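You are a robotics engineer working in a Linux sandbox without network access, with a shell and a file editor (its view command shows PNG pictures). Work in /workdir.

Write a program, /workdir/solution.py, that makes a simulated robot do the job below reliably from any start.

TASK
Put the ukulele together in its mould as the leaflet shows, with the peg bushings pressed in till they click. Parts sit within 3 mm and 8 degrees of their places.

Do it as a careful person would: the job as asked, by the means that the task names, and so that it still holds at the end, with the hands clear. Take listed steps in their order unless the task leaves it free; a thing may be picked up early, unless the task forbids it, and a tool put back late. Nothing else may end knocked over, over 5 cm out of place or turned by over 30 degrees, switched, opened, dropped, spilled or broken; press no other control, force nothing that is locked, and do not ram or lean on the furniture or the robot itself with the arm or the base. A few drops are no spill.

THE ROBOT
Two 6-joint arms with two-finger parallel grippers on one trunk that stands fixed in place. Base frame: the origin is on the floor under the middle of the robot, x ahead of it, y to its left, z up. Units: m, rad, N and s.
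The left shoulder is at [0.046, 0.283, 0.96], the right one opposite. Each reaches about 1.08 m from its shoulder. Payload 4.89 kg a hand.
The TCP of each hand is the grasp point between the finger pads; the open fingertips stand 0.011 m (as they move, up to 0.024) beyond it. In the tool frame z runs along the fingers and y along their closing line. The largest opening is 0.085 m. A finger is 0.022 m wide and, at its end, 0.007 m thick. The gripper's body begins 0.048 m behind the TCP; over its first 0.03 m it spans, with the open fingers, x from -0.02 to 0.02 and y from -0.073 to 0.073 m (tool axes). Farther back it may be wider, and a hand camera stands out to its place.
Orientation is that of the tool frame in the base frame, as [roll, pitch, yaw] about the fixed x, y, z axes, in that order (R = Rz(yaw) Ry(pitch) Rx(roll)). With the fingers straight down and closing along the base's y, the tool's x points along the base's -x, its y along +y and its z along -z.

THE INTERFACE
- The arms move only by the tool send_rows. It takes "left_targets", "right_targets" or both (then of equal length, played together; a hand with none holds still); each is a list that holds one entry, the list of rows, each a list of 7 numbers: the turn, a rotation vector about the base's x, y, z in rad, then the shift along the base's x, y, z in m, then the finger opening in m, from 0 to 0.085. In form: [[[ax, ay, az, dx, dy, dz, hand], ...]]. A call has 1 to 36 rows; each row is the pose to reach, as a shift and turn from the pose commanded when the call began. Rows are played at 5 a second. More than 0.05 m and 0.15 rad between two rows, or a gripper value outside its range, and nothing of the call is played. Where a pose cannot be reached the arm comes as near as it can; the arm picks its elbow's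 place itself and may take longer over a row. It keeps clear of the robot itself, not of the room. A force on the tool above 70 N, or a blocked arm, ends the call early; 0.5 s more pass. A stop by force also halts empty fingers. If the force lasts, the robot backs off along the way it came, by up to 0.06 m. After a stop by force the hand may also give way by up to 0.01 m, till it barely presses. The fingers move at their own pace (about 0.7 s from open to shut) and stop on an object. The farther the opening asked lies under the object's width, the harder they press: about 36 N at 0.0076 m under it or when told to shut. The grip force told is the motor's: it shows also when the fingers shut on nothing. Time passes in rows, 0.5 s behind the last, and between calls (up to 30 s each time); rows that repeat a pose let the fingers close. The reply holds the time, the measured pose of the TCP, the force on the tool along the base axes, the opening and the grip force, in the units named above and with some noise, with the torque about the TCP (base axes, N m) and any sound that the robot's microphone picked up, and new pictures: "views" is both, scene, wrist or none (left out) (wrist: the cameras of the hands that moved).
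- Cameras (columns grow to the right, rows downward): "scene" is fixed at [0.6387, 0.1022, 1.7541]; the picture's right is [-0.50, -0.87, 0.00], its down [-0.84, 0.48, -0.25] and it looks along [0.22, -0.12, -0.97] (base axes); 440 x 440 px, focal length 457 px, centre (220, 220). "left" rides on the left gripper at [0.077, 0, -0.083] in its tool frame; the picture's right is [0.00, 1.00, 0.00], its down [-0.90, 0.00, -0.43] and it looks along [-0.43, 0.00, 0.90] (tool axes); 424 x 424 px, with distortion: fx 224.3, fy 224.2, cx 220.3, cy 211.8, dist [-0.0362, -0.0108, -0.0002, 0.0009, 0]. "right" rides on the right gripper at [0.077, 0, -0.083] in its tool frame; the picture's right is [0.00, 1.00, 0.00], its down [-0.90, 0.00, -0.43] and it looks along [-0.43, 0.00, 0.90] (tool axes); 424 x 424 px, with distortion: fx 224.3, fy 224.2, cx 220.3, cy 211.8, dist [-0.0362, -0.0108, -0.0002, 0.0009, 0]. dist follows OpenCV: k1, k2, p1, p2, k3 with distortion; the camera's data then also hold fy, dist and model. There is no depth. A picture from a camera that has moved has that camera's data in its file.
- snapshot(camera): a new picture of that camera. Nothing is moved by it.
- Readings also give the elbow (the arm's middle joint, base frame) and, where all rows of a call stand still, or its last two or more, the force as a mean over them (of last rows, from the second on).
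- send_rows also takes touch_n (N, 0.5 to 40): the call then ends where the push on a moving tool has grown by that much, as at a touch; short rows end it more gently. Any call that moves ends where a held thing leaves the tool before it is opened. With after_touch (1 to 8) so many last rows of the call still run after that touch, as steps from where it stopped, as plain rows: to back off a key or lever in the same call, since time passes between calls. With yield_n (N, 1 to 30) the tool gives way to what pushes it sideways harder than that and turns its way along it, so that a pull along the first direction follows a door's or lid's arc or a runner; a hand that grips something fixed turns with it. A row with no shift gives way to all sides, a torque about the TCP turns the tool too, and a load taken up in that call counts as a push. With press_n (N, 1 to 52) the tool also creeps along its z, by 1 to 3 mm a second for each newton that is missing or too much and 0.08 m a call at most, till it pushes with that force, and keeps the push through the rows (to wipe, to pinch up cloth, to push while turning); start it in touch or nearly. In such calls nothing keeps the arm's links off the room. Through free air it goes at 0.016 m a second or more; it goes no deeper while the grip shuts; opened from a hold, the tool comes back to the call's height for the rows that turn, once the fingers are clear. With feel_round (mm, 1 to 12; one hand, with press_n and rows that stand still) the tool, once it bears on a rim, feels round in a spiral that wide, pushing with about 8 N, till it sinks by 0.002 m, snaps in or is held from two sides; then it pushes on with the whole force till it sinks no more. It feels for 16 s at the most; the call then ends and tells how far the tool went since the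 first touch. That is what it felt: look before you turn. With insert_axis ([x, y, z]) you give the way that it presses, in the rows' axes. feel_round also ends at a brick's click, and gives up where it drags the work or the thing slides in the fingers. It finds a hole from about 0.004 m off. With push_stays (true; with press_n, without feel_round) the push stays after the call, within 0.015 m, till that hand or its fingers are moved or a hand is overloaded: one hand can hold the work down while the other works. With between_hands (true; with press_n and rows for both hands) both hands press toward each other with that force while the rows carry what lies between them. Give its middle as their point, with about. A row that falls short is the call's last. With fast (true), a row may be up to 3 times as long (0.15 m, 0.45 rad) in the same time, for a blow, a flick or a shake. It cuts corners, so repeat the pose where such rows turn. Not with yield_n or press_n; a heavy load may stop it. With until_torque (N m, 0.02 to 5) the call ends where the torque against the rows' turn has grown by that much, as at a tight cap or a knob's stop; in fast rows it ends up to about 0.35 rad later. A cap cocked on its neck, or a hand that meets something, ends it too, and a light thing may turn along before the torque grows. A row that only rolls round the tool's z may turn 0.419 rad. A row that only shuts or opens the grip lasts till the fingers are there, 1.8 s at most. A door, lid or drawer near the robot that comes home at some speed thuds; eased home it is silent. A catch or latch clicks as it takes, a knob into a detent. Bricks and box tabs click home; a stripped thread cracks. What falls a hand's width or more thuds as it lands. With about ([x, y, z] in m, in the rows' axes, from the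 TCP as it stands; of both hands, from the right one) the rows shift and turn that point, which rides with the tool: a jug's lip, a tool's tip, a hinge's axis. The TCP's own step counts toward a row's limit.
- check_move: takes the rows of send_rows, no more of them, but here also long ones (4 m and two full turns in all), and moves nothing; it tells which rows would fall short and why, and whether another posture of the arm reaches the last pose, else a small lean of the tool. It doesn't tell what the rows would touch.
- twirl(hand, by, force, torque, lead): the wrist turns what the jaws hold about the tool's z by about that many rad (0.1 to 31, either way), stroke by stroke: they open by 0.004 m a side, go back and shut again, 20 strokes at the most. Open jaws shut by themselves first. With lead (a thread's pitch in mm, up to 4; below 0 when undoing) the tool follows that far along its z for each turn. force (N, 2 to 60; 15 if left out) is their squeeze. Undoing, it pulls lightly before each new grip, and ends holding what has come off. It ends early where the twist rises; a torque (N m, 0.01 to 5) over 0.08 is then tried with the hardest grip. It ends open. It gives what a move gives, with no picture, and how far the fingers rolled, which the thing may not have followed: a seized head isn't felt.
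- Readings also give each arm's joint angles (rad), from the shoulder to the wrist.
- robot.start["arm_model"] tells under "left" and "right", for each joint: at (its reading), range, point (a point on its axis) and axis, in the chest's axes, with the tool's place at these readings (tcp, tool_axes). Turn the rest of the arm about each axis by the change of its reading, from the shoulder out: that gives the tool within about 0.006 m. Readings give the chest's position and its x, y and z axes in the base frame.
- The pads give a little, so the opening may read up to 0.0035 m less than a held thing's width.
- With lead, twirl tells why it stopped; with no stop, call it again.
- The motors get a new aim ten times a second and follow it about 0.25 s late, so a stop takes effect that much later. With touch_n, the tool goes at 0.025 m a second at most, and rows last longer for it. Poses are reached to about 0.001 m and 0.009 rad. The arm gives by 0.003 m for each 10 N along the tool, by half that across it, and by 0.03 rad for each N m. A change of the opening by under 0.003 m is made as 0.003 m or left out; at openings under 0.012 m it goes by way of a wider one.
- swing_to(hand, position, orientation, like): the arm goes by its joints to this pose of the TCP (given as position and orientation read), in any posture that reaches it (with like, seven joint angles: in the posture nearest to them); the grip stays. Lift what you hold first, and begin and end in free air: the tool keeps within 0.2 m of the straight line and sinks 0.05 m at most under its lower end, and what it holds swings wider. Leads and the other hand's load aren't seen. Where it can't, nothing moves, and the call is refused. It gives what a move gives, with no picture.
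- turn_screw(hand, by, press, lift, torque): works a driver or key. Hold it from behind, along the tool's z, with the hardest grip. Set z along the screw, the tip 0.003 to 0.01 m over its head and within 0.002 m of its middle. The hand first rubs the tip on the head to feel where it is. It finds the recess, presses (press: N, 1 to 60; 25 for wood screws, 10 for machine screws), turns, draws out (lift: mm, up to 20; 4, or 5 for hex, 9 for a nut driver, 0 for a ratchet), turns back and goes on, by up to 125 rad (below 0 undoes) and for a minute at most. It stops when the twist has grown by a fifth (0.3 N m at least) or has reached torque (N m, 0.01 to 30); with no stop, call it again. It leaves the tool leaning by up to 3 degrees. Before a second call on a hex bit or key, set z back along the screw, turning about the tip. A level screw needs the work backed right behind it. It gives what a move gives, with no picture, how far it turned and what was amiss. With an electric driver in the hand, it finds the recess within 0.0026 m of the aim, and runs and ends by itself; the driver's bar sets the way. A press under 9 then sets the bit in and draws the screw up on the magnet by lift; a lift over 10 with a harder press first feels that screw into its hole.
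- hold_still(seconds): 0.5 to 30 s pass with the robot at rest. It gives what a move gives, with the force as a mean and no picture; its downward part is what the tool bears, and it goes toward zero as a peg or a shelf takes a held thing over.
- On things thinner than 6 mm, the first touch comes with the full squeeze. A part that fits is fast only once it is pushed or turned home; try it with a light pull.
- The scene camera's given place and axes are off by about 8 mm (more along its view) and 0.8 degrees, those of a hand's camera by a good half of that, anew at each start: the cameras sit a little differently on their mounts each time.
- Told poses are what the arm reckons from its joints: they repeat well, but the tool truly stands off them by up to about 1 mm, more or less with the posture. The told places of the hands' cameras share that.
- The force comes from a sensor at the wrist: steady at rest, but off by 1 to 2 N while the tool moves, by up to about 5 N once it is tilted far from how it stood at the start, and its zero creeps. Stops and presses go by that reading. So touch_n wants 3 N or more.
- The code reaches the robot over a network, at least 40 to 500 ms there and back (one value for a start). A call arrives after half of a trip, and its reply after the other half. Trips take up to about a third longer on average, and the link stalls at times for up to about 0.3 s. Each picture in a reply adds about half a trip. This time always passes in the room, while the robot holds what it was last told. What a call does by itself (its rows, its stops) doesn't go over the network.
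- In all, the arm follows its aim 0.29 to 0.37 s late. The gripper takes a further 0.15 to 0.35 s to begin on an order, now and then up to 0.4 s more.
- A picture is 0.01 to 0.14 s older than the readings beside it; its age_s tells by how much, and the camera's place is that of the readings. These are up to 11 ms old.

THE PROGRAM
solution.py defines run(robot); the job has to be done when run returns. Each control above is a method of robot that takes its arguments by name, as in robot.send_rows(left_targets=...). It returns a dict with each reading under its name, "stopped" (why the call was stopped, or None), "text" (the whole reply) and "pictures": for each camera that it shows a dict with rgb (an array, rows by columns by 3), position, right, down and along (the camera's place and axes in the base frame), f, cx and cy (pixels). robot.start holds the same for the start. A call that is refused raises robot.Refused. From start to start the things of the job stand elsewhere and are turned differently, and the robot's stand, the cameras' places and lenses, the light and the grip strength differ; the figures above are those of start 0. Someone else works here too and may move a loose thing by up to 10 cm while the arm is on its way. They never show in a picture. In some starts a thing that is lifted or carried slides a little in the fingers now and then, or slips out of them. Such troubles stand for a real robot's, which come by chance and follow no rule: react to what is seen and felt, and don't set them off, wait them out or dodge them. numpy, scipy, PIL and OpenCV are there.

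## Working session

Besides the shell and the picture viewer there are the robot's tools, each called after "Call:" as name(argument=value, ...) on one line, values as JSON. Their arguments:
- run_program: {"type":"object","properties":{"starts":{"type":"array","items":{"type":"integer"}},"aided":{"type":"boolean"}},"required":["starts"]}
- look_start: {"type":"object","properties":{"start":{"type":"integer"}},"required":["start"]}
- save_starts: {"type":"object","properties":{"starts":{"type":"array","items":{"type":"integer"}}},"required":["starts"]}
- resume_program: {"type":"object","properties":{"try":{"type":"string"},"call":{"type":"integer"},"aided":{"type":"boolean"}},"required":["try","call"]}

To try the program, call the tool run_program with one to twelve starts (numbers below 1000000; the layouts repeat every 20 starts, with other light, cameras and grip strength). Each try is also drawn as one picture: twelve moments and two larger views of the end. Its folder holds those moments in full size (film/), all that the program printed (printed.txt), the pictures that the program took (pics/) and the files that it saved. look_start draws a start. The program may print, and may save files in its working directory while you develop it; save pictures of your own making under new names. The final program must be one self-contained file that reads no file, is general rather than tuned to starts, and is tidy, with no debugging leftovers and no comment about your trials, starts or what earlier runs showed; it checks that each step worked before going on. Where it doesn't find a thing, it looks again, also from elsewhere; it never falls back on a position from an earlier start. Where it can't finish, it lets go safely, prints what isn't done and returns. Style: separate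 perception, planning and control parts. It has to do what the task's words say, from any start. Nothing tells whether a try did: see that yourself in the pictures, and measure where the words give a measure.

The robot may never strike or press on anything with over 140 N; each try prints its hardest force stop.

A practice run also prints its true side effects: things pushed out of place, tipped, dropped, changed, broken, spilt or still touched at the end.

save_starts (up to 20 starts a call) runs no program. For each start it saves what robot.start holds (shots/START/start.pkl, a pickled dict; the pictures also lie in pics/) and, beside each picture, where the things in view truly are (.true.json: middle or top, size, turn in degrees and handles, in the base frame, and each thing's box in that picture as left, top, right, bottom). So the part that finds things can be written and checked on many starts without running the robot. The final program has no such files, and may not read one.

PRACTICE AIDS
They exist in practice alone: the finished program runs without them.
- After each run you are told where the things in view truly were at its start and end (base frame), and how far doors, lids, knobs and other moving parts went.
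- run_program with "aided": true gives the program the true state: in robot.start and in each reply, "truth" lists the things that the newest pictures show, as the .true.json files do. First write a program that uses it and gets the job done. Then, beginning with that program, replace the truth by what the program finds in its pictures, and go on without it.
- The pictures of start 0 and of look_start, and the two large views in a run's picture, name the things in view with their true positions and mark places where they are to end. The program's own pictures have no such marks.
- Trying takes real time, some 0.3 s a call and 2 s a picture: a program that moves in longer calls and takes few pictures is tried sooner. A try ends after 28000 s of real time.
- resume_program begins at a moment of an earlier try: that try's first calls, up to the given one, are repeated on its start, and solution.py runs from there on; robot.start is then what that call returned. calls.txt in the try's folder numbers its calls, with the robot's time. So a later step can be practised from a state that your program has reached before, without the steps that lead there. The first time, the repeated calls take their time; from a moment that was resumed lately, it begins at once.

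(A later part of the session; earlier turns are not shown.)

```bash
cd /workdir/dev; cat src/e_kit.py src/a_base.py src/d_hand.py; cat p1.py
```

```text
@dataclass(eq=False)
class Pinch:
    """Where a part may be held (mm). Without a closing line it is round and any will do.

    'depth' is how far below the point the fingers reach, 'gap' how much wider they come.
    A part is put in only by a pinch that holds it 'steady'.
    """
    point: tuple
    closing: np.ndarray | None
    width: float
    depth: float = 0.0
    gap: float = 9.0
    cost: float = 0.0
    steady: bool = True


@dataclass(eq=False)
class Kind:
    """The drawing of a part, with its underside at z = 0.

    'rests' are the heights (mm) above the bench at which it may stand, 'pocket' is how deep it
    stands in the tray, 'turns' the number of ways round that it fits (0: any) and 'grain' the
    mesh (mm) on which it is searched. 'slant' is how far (degrees) it may lie from level,
    and 'likeness' the share of its edges that has to show. It is laid out on its 'stand'.
    'falls' are the turns by which it may fall over; then it is held by its 'side_pinches'.
    'in_hand', 'bare' and 'fallen' are its looks between the fingers, out of its pocket and on its side.
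    """
    name: str
    shape: Shape
    pieces: list
    pinches: list = field(default_factory=list)
    rests: tuple = (0,)
    pocket: float = 0.0
    turns: int = 1
    grain: float = 3.0
    slant: float = 0.1
    likeness: float = 0.5
    stand: "Kind | None" = None
    falls: tuple = ()
    side_pinches: list = field(default_factory=list)
    in_hand: Shape | None = None
    bare: Shape | None = None
    fallen: Shape | None = None

    def __post_init__(self):
        self.corners = np.concatenate(self.pieces)
        self.middle = (self.corners.min(0) + self.corners.max(0)) / 2
        self.radius = np.linalg.norm(self.corners - self.middle, axis=1).max()
        self.lies = [turn(vector) for vector in (0 * Z, *self.falls)]
        self.is_round = any(pinch.closing is None for pinch in self.pinches)
        self.is_long = self.radius > 0.05

    def look(self, pose):
        """The edges that the part shows in this pose, whatever it lies on."""
        if pose.tilt < 0.7:
            return (self.bare or self.shape).on_any_ground
        return (self.fallen or Shape(Silhouette(self.pieces, EITHER, self.grain))).on_any_ground


def mirrored(points):
    return np.r_[points, np.asarray(points)[::-1] * (1, -1)]


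# The mould, the body, the soundboard and the neck share their x and y: x runs from the neck
# joint toward the tail.
WAIST = np.array([(0.55, 0), (0.71, 15), (1.87, 31.88), (4.93, 42.54), (12.63, 53.31), (25.27, 61.23),
                  (42, 64.15), (59.9, 61.59), (77.88, 55.55), (94.01, 52.26), (110.41, 55.45),
                  (130.38, 66.26), (152.04, 77.89), (178, 82.15), (202.09, 77.72), (220.28, 65.27),
                  (232.86, 46.37), (239.81, 22.25), (240.28, 0)]) * (1, -1)
HEAD = np.array([(-289.14, 0), (-285.5, 10.18), (-281.48, 20), (-276.96, 25.92), (-266, 28.06),
                 (-240, 27.83), (-217.96, 26.29), (-209.62, 24.26), (-204.59, 20)]) * (1, -1)
PEG_PLACES = [(x, y) for x in (-260.8, -223.85) for y in (15, -15)]
NOTCHES = [(42.88, 61), (178.81, 79)]
BRACE_SECTION = (7, 11.7)
NECK_DOWELS = (-170.62, -14.66)
PIN_ROW = (21, 7, -7, -21)
BOARD, NEST, REST, RIM = 12, 37.1, 51.7, 64.3
NECK_TOP, HEAD_TOP, BRIDGE_TOP = 52.1, 49.25, 8.5


def draw_mould():
    side, lining, inner = curve(WAIST, 3.0), curve(WAIST, 2.0), curve(WAIST, 7.5)
    outlines = [box(x, y, 16.5, 7.05, NEST, DARKER) for x, y in PEG_PLACES]
    outlines += [
        box(-242.33, 0, 77.2, 60.5, NEST, LIGHTER, pitch=5, margin=4),
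        Outline([(23.5, -45), (23.5, 45)], RIM, LIGHTER, closed=False, pitch=4),
        Outline([(227.5, 35), (227.5, -35)], RIM, LIGHTER, closed=False, pitch=4),
        *both_sides([(12.7, 0), (12.7, -9.7), (0, -7)], RIM, LIGHTER, pitch=1.5, margin=1.5)]
    for stretch in (lining[4:21], lining[25:60], lining[64:]):
        outlines += both_sides(stretch, RIM, LIGHTER, pitch=99)
    for x, y in NOTCHES:
        for cheek in ([(x - 3.75, -y), (x - 3.75, 4 - y)], [(x + 3.75, 4 - y), (x + 3.75, -y)]):
            outlines += both_sides(cheek, RIM, LIGHTER, pitch=1, margin=0.5)
    pieces = [block(-158, 0, 274, 71, 0, BOARD),
              prism(mirrored([(-21, -35), (-13, -84), (128, -94), (257, -94)]), 0, BOARD),
              block(-242.33, 0, 77.2, 60.5, BOARD, NEST), block(-159, 0, 24, 32, BOARD, REST),
              prism(mirrored(side[side[:, 0] < 24]), BOARD, RIM),
              prism(mirrored(side[side[:, 0] > 227]), BOARD, RIM)]
    for y in (-1, 1):
        pieces += [prism(np.r_[side[k:k + 5], inner[k:k + 5]] * (1, y), BOARD, RIM) for k in range(16, 80, 4)]
        pieces += [turned((7, BOARD), (7, 74), x=x, y=y * out) for x, out in ((11.5, 58), (95, 56.5), (221, 72))]
    return Kind("mould", Shape(*outlines), pieces)


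def draw_base_board():
    """What shows of the mould beside the neck."""
    return Shape(*both_sides([(-195, -35.2), (-23, -35.2)], BOARD, PALER, facing="none", pitch=4),
                 *both_sides([(-20.5, -40), (-14, -80)], BOARD, PALER, facing="none"),
                 *both_sides([(-11, -84.2), (20, -84.2)], BOARD, PALER, facing="none", pitch=3))


def draw_hollow():
    """The open body as it shows from afar: red inside its pale lining."""
    inner = curve(WAIST, 7.5, 36)
    inner = mirrored(inner[(inner[:, 0] > 23.5) & (inner[:, 0] < 228)])
    return Kind("body", Shape(Outline(inner, RIM, REDDER, pitch=9)), [prism(inner, 0, RIM)], grain=4)


def stand_pieces(span, length, height):
    """Two rails and the low bar that joins them."""
    return [block(x, 0, 10, length, 0, height) for x in (-span / 2, span / 2)] + [block(0, 0, span - 10, 18, 0, 4)]


def draw_soundboard():
    side = curve(WAIST)
    shape = Shape(ring(82.8, 0, 43.3, 2.5, DARKER, count=40),
                  *[ring(164.3, y, 4.8, 2.5, DARKER, count=10) for y in PIN_ROW],
                  *both_sides(side[3:], 2.5, LIGHTER, pitch=99, facing="none"),
                  *both_sides([(13.4, 0), (13.4, -10.56), (0, -7.75)], 2.5, LIGHTER, pitch=2, margin=1.5, facing="none"))
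    hole = np.array([82.8, 0])
    sectors = [np.r_[side[a:b + 1:3], side[[b]], hole + 21.5 * unit(side[[a, b]] - hole)]
               for a, b in ((0, 18), (18, 36), (36, 57), (57, 89))]
    pieces = [prism(sector * (1, y), 0, 2.5) for sector in sectors for y in (-1, 1)]

    def across_hole(places, cost, steady):
        spans = hole - mirrored(side[places])
        return [Pinch((*(hole - span / 2 - 10.5 * unit(span)), 1.25), np.r_[unit(span), 0], np.linalg.norm(span) - 21,
                      8, 12, cost, steady) for span in spans]

    pinches = across_hole(slice(8, 12), 0, True) + across_hole(slice(14, 48, 5), 5, False)
    riser = Kind("riser", Shape(), [piece - 4 * MM * X for piece in stand_pieces(147, 84, 12)])
    return Kind("soundboard", shape, pieces, pinches, rests=(12, 0), stand=riser)


def dowel(x, y, foot):
    """A round-topped locating pin."""
    sections = [(3 * np.cos(angle), foot + 3.2 + 1.5 * np.sin(angle)) for angle in (0, 0.4, 0.8, 1.2, 1.5)]
    return Silhouette([turned((3, foot), *sections, x=x, y=y)], -REDDER, 0.8)


def draw_neck_top():
    """What the fretboard is lined up with."""
    return Shape(*[dowel(x, 0, NECK_TOP) for x in NECK_DOWELS],
                 *both_sides([(-190, -18.08), (-5, -22.4)], NECK_TOP, REDDER, facing="none", pitch=8))


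def draw_neck():
    head = curve(HEAD, count=30)
    shape = Shape(*[ring(x, y, 8.3, HEAD_TOP, DARKER) for x, y in PEG_PLACES],
                  *[dowel(x, 0, NECK_TOP) for x in NECK_DOWELS],
                  *both_sides([(-190, -18.06), (0, -22.54), (0, -6), (12.07, -8.5), (12.07, 0)], NECK_TOP, REDDER,
                              facing="none", pitch=3),
                  *both_sides(head, HEAD_TOP, REDDER, facing="none", pitch=99))
    pieces = [prism(mirrored(head[::3]), 37, HEAD_TOP), block(-197.3, 0, 3.6, 35, NECK_TOP, NECK_TOP + 3),
              prism(mirrored([(-205, -18), (0, -22.54)]), 32, NECK_TOP),
              block(-20, 0, 40, 43, 0, NECK_TOP), block(6, 0, 12, 17, 0, NECK_TOP)]
    pinches = [Pinch((x, 0, NECK_TOP - 6), Y, 45 + x * 0.047, 10, 14) for x in (-115, -100)]
    cradle = [block(-21.5, 0, 24, 66, 0, 37), *[block(-21.5, y, 24, 11, 0, 46) for y in (-27.5, 27.5)]]
    return Kind("neck", shape, pieces, pinches, slant=0.4, stand=Kind("cradle", Shape(), cradle))


def draw_fretboard():
    corners = mirrored([(-114.5, -17.96), (114.5, -23.51)])
    shape = Shape(Outline(corners, 4.7, REDDER, facing="none", pitch=4),
                  *[ring(x, 0, 4.6, 4.7, LIGHTER, count=10) for x in (-35.67, -6.63, 31.15, 81.22)],
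                  *[ring(x, 0, 3.5, 4.7, DARKER, count=8) for x in (-95.3, 60.68)])
    pinches = [Pinch((x, 0, 3), Y, 41.5 + x * 0.048, 3.2, 12, abs(x) / 40) for x in (0, -20, 20)]
    return Kind("fretboard", shape, [prism(corners, 0, 5)], pinches, rests=(12, 0), grain=2,
                stand=Kind("riser", Shape(), stand_pieces(140, 29, 12)))


def draw_bridge():
    body = block(0, 0, 24, 70, 0, BRIDGE_TOP)
    shape = Shape(Silhouette([body], REDDER, 2.5), box(-6, 0, 3.53, 50.7, BRIDGE_TOP, DARKER, pitch=3),
                  *[ring(5.55, y, 5.1, BRIDGE_TOP, DARKER - REDDER, count=10) for y in PIN_ROW],
                  *[ring(0, y, 3.5, BRIDGE_TOP, DARKER - REDDER, count=8) for y in (-30, 30)])
    pinches = [Pinch((0, 0, 5.5), X, 24, 4.2), Pinch((0, 0, 5.5), Y, 70, 4.2)]
    return Kind("bridge", shape, [body], pinches, rests=(0, 14), grain=1.5, falls=(Y * np.pi / 2, -Y * np.pi / 2, Y * np.pi),
                side_pinches=[Pinch((x, 0, 4.25), Y, 70, steady=False) for x in (-8, 0, 8)])


def draw_bar(name, width, length, height, pinch):
    body = block(0, 0, width, length, 0, height)
    return Kind(name, Shape(Silhouette([body], PALER, width / 2.5)), [body], [pinch], rests=(11, 0), pocket=3, turns=2,
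                grain=1.2, falls=(Y * np.pi / 2,), side_pinches=[Pinch((0, 0, height - 3), Y, length, steady=False)],
                in_hand=Shape(Silhouette([body], EITHER, width / 8)))


def draw_brace(name, length):
    width, height = BRACE_SECTION
    body = block(0, 0, width, length, 0, height)
    sides = np.array([X, -X, Z, -Z])
    faces = [Silhouette([body[(body - body.mean(0)) @ side > 0]], PALER, 2.5) for side in sides]

    def nearest_face(eye):
        return faces[np.argmax(sides @ eye)](eye)

    places = [y for y in np.arange(-60, 61, 10) if abs(y) < length / 2 - 12]
    pinches = [Pinch((0, y, z), closing, across, depth, cost=abs(y) / 20, steady=abs(y) < 25)
               for y in places for z, closing, across, depth in ((8, X, width, 5), (height / 2, Z, height, 2.6))]
    shape = Shape(nearest_face, Silhouette([body], WARMER, 5))
    return Kind(name, shape, [body], pinches, rests=(8, 4, 0), turns=2, grain=2, slant=0.4, falls=(Y * np.pi / 2,),
                in_hand=Shape(Silhouette([body], EITHER, 0.9)), fallen=shape)


def draw_peg():
    pieces = [block(0, 0, 16, 6.4, 0, 14.8), turned((13.1, 15.2), (13.1, 26.2)), turned((5, 26.2), (5, 49.7))]
    gleam = [block(0, 0, 14.3, 5.5, 0, 13.8), turned((11.4, 14.4), (11.4, 25.7)), turned((2.8, 25.7), (2.8, 50))]
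    shape = Shape(Silhouette(pieces[1:], EITHER), ring(0, 0, 13.1, 26.2, WARMER), ring(0, 0, 3, 49.7, LIGHTER, count=8))
    in_hand = Shape(arc_toward_eye(ring(0, 0, 13, 26.2, EITHER, count=32), -0.75),
                    Silhouette([turned((4.9, 26.2), (4.9, 48.2), (3.6, 48.8))], EITHER, 0.9))
    return Kind("tuning peg", shape, pieces, [Pinch((0, 0, 20), None, 13.1, 7)], rests=(5,), pocket=9, turns=2,
                grain=1.2, falls=(X * np.pi / 2, Y * np.pi / 2), in_hand=in_hand,
                bare=Shape(Silhouette(pieces, EITHER), *shape.outlines[1:]), fallen=Shape(Silhouette(gleam, EITHER)),
                side_pinches=[Pinch((0, 0, 42), X, 5), Pinch((0, 0, 42), Y, 5, steady=False)])


def draw_bushing():
    pieces = [turned((7.8, 0), (7.8, 6.8)), turned((12.4, 6.8), (12.4, 9.7))]
    shape = Shape(Silhouette(pieces, PALER), ring(0, 0, 5.6, 9.7, DARKER, count=12))
    return Kind("peg bushing", shape, pieces, [Pinch((0, 0, 8.2), None, 12.4, 3.5, 7)], rests=(14, 0), turns=0, grain=1.2,
                falls=(X * 71 * DEG, X * np.pi / 2, unit(X + Y) * np.pi),
                side_pinches=[Pinch((0, 0, 8.2), X, 12.4, steady=False), Pinch((0, 0, 2.5), X, 7.8, steady=False)])


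def draw_pin():
    egg = [(7.8 * np.sqrt(1 - t * t), 25.5 + 5.5 * t) for t in (-0.85, -0.7, -0.4, 0, 0.4, 0.7, 0.88)]
    pieces = [turned((4.2, 0), (4.5, 21)), turned(*egg)]
    shape = Shape(Silhouette(pieces, DARKER), ring(0, 0, 2.8, 30.3, LIGHTER, count=8))
    return Kind("bridge pin", shape, pieces, [Pinch((0, 0, 25.5), None, 7.8, 5)], rests=(4,), pocket=10, turns=0, grain=1.0,
                falls=(X * 86 * DEG,), side_pinches=[Pinch((0, 0, 25.5), X, 7.8)])


def draw_tray():
    posts = [(x, 18) for x in (38, 74, 110, 146)]
    shape = Shape(box(0, 0, 341, 68, 14, np.array([0, -1.0, 1.0]), pitch=8, facing="none"),
                  *[ring(x, y, 4.5, 20, WARMER, count=8) for x, y in posts])
    return Kind("tray", shape, [block(0, 0, 341, 68, 0, 14), *[turned((5, 14), (5, 21), x=x, y=y) for x, y in posts]], grain=2)


def draw_rack():
    shape = Shape(*[box(x, 0, 10, 56, 8, REDDER, pitch=3) for x in (-40, 40)],
                  *both_sides([(-33, -9), (33, -9)], 4, WARMER, pitch=4))
    return Kind("rack", shape, stand_pieces(80, 56, 8), turns=2, grain=2, likeness=0.3)


MOULD, HOLLOW, TRAY, RACK = draw_mould(), draw_hollow(), draw_tray(), draw_rack()
SOUNDBOARD, NECK, FRETBOARD, BRIDGE = draw_soundboard(), draw_neck(), draw_fretboard(), draw_bridge()
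SHORT_BRACE, LONG_BRACE = BRACES = draw_brace("short brace", 122), draw_brace("long brace", 158)
PEG, BUSHING, PIN = draw_peg(), draw_bushing(), draw_pin()
NUT = draw_bar("nut", 4.8, 35.5, 9.5, Pinch((0, 0, 7.3), X, 4.8, 3))
SADDLE = draw_bar("saddle", 3, 49.6, 11.3, Pinch((0, 0, 8.8), X, 3, 3.6))


@dataclass(eq=False)
class Step:
    """One part's way into its host. All heights are in millimetres.

    The part meets its host at 'entry' above its seat, where its 'keys' have to be within
    'play' of their places. It may be let go as 'early' above its seat; with a 'drop' it is let
    go at least that high, and falls home. Once seated, it hides up to 'sunk'.
    A 'lead_in' lists the (x, z) by which it passes its seat on the way down, 'views' the
    steps back and aside from which it is sighted, and 'nudge' is the force (N) that helps it over a rim.
    """
    kind: Kind
    host: Kind
    place: tuple
    entry: float
    keys: list
    play: float = 0.25
    early: float = 0.0
    drop: float = 0.0
    sunk: float = 0.0
    lead_in: tuple = ()
    views: tuple = ((22, 0),)
    nudge: float = 8.0
    landmarks: Shape | None = None

    @property
    def seat(self):
        return Pose(np.array(self.place) * MM)


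def leaflet():
    """The steps in the order of the leaflet."""
    steps = [Step(kind, MOULD, (x, 0, RIM - 11.7), 11.7, [(0, -y), (0, y)], play=0.4, early=1, sunk=11)
             for kind, (x, y) in zip(BRACES, NOTCHES)]
    steps += [Step(SOUNDBOARD, MOULD, (0, 0, RIM), 9.7, [(10, 0), (220, 0)], play=0.45, early=3.5)]
    steps += [Step(PEG, MOULD, (x, y, NEST - 10.1), 10.1, [(-7, 0), (7, 0)], early=4.5, sunk=10.1)
              for x, y in PEG_PLACES]
    steps += [Step(NECK, MOULD, (0, 0, RIM + 2.5 - NECK_TOP), NECK_TOP, [(6, 0)], play=0.4,
                   lead_in=((-1.6, 42), (-0.4, 29)), nudge=0, landmarks=draw_base_board())]
    steps += [Step(BUSHING, NECK, (x, y, HEAD_TOP - 6.8), 19.6, [(0, 0)], play=0.3, early=9, drop=9, sunk=6.8)
              for x, y in PEG_PLACES]
    steps += [Step(FRETBOARD, NECK, (-75.33, 0, NECK_TOP), 4.7, [(-95, 0), (61, 0)], play=0.3,
                   views=((130, 36), (22, 36)), landmarks=draw_neck_top()),
              Step(BRIDGE, SOUNDBOARD, (158.75, 0, 2.5), 4.5, [(0, -30), (0, 30)]),
              Step(NUT, NECK, (-192.7, 0, NECK_TOP), 5, [(0, -15), (0, 15)], early=1.5, sunk=3,
                   views=((42, 0),)),
              Step(SADDLE, BRIDGE, (-6, 0, BRIDGE_TOP - 5), 5, [(0, -24), (0, 24)], early=0.5, sunk=5,
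                   views=((60, 0),))]
    steps += [Step(PIN, BRIDGE, (5.55, y, BRIDGE_TOP - 22.3), 22.3, [(0, 0)], early=16, drop=8, sunk=22.3)
              for y in PIN_ROW]
    return steps
"""Assembles the soprano ukulele in its mould, in the order of the leaflet.

The file has five parts: geometry, the kit's drawings, perception, planning and control.
Lengths are in metres and angles in radians, except in the drawings, which are in millimetres.
"""
from copy import copy
from dataclasses import dataclass, field
from functools import cached_property, lru_cache
from itertools import product, takewhile

import cv2
import numpy as np
from scipy.interpolate import CubicSpline
from scipy.sparse import coo_matrix
from scipy.sparse.csgraph import dijkstra
from scipy.spatial import ConvexHull, cKDTree
from scipy.spatial.transform import Rotation

# ======================================================================================
# Geometry
# ======================================================================================

MM = 1e-3
DEG = np.pi / 180
X, Y, Z = np.eye(3)


def unit(v):
    v = np.asarray(v, float)
    return v / np.maximum(np.linalg.norm(v, axis=-1, keepdims=True), 1e-12)


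def turn(vector):
    """The rotation matrix of a rotation vector."""
    return Rotation.from_rotvec(np.asarray(vector, float)).as_matrix()


def turn_vector(matrix):
    return Rotation.from_matrix(matrix).as_rotvec()


def turn_between(a, b):
    """The least rotation that takes one direction to another."""
    axis = np.cross(a, b)
    return turn(unit(axis) * np.arctan2(np.linalg.norm(axis), a @ b))


def wrap(angle, period=2 * np.pi):
    return (angle + period / 2) % period - period / 2


def heading(angle):
    return np.array([np.cos(angle), np.sin(angle), 0.0])


def bearing(vector):
    return float(np.arctan2(vector[1], vector[0]))


class Pose:
    """A rigid placement: position p and rotation matrix R."""

    def __init__(self, p=(0, 0, 0), R=None):
        self.p = np.array(p, float)
        self.R = np.eye(3) if R is None else np.array(R, float)

    @staticmethod
    def level(p, yaw):
        return Pose(p, turn(Z * yaw))

    def __matmul__(self, other):
        return Pose(self.p + self.R @ other.p, self.R @ other.R)

    def __call__(self, points):
        return np.asarray(points) @ self.R.T + self.p

    @property
    def inv(self):
        return Pose(-self.p @ self.R, self.R.T)

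    @property
    def yaw(self):
        return bearing(self.R[:, 0])

    @property
    def tilt(self):
        return float(np.arccos(np.clip(self.R[2, 2], -1, 1)))

    def shifted(self, step):
        return Pose(self.p + step, self.R)

    def at_height(self, z):
        return Pose(np.r_[self.p[:2], z], self.R)

    def toward(self, other, share):
        """The pose that lies this share of the way to the other."""
        return Pose(self.p + (other.p - self.p) * share, turn(turn_vector(other.R @ self.R.T) * share) @ self.R)

    def apart(self, other):
        """The distance and the angle to the other pose."""
        return np.linalg.norm(other.p - self.p), np.linalg.norm(turn_vector(other.R @ self.R.T))

    def nudged(self, twist):
        """This pose shifted along and turned about its own axes."""
        return self @ Pose(twist[:3], turn(twist[3:]))




# The gripper, in its tool frame.
CAMERA_MOUNT = Pose([0.0769, 0, -0.0834], [[0, -0.9026, -0.4305], [1, 0, 0], [0, -0.4305, 0.9026]])
WIDEST = 0.085
FINGER_WIDTH = 0.022


def fingertip(opening):
    """How far the fingertips stand beyond the TCP; they swing forward as they close."""
    return np.sqrt(0.0575 ** 2 - (0.037 - (WIDEST - opening) / 2) ** 2) - 0.033


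def hand_pieces(opening):
    """The gripper as convex pieces: fingers, their links, the body and the camera."""
    y, tip = opening / 2 / MM, fingertip(opening) / MM
    sections = [
        (11, [(y, tip), (y + 7, tip), (y + 7, tip - 38), (y, tip - 38)]),
        (8, [(y + 7, tip - 4), (y + 13, tip - 8), (y + 16, tip - 38), (y + 2, tip - 38)]),
        (14, [(y + 2, tip - 36), (y + 14, tip - 36), (y + 31, tip - 48), (y + 31, tip - 57), (y + 2, tip - 52)]),
        (20, [(y + 1, tip - 42), (y + 8, tip - 38), (y + 15, tip - 45), (21, -78), (6, -74)]),
        (14, [(y + 20, tip - 47), (y + 31, tip - 48), (58 + y / 4, -62 - y / 2), (58 + y / 4, -95), (28, -90)]),
    ]
    pieces = [np.array([(x, side * a, b) for x in (-half, half) for a, b in corners]) * MM
              for half, corners in sections for side in (-1, 1)]
    return pieces + [block(0, 0, 62, 32, -80, -58), turned((76, -63), (76, -190))]


CAMERA_HOUSING = block(70, 0, 64, 56, -135, -70)


def finger_edges(opening):
    """The edges of the fingers that show in the hand's own camera."""
    y, tip = opening / 2 / MM, fingertip(opening) / MM
    lines = []
    for side in (-1, 1):
        for a, b, outward, tint, count in [
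                ((-11, 0.08, -7), (-11, 0.08, -30), -X, DARKER, 8),
                ((-5, -0.12, -0.38), (4, -0.12, -0.38), Z, DARKER, 5),
                ((11, 1.43, -8), (11, 1.43, -33), -Y, LIGHTER, 8),
                ((11, 6.64, -18), (11, 6.64, -33), Y, LIGHTER, 8),
                ((11, 2.5, -37.5), (11, 5.8, -37.5), -Z, LIGHTER, 4)]:
            mirror = np.array([1, side, 1])
            lines.append(line(np.add(a, (0, y, tip)) * mirror, np.add(b, (0, y, tip)) * mirror,
                              outward * mirror, tint, count))
    return Shape(*lines)


def ahead(tool):
    """The level direction that is up in the picture of the tool's camera."""
    return unit(np.cross(Z, tool.R[:, 1]))


def way_out(tool):
    """The steepest way up between the pads."""
    return unit(Z - tool.R[:, 1] * tool.R[2, 1])
# nominal plans and low routes on a logged state
exec(open('/workdir/dev/cs.py').read())
import time
def route_report(job,side,thing,grip,start,end):
    b=job.bench; relief=Relief(b.floor,b.pieces(without=thing)+[b.mould(p) for p in b.CLUTTER]); m=job.models[side]
    path=np.array([start.p,end.p]) if thing.kind.stand else even_path(b,relief,start.p,end.p)
    load=grip.tool.inv(part_cloud(thing.kind)); bulk=np.concatenate([*hand_cloud(round(grip.pinch.width)),load])
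    R=low_route(m,relief,start,end,path,bulk); Q=[start]+R
    st=np.array([a.apart(c) for a,c in zip(Q,R)]); gaps=np.array([relief.clearance(p(load)) for p in R])
    return R,'rows %d step %.0f %.2f reach %s minclear %.1f gap med %.0f max %.0f'%(len(R),st[:,0].max()*1e3,st[:,1].max(),m.reaches(*R,reserve=.05),1e3*min(relief.clearance(p(bulk),3) for p in R[4:]),np.median(gaps)*1e3,gaps.max()*1e3)
def draw(job,routes,name='r'):
    r=Relief(job.bench.floor,job.bench.pieces()); im=cv2.applyColorMap(np.uint8(np.clip((r.heights-job.bench.floor)/.08,0,1)*255),cv2.COLORMAP_BONE)
    for k,R in enumerate(routes): cv2.polylines(im,[np.int32([(p.p[:2]-r.corner)/MM for p in R])],False,[(0,255,255),(255,0,255),(0,255,0),(0,128,255)][k%4],1)
    cv2.imwrite(f'/workdir/v/{name}.png',cv2.resize(im.transpose(1,0,2)[::-1,::-1],None,fx=1.3,fy=1.3))
if __name__=='__main__':
    job=loadjob(sys.argv[1]); b=job.bench; routes=[]; job0=loadjob(sys.argv[1])
    for k,step in enumerate(STEPS):
        host,thing=b.of_kind(step.host,True)[0],b.of_kind(step.kind,False)[0]
        if step.kind in BRACES:
            half=step.kind.corners.max(0); thing.pose=b.mould@LANDING@Pose(half*(0,-1,0))
        t=time.time(); plan=Planner(b,job.models,thing,step,host.pose).direct(thing.pose); t=time.time()-t
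        if not plan: print(k,None); thing.pose,thing.seated=host.pose@step.seat,True; continue
        start=thing.pose@plan.grip.tool
        if plan.fetch:
            R,txt=route_report(job,other_side(plan.side),thing,plan.fetch,thing.pose@plan.fetch.tool,plan.meeting@plan.fetch.tool); routes.append(R); print('   fetch',txt,plan.meeting.p); start=plan.meeting@plan.grip.tool
        load=np.concatenate([*hand_cloud(round(plan.grip.pinch.width)),plan.grip.tool.inv(part_cloud(thing.kind))])
        end=clear_of(b.relief(thing),stepped_back(plan.goal@plan.grip.tool,(step.entry+HOVER)*MM,step.views[0][0]*MM),load,.005)
        t1=time.time(); R,txt=route_report(job,plan.side,thing,plan.grip,start,end); routes.append(R)
        print(k,step.kind.name,plan.side,gd(plan.grip,plan.goal),'%.1fs %.1fs'%(t,time.time()-t1),txt)
        thing.pose,thing.seated=plan.goal,True
    draw(job0,routes)
```

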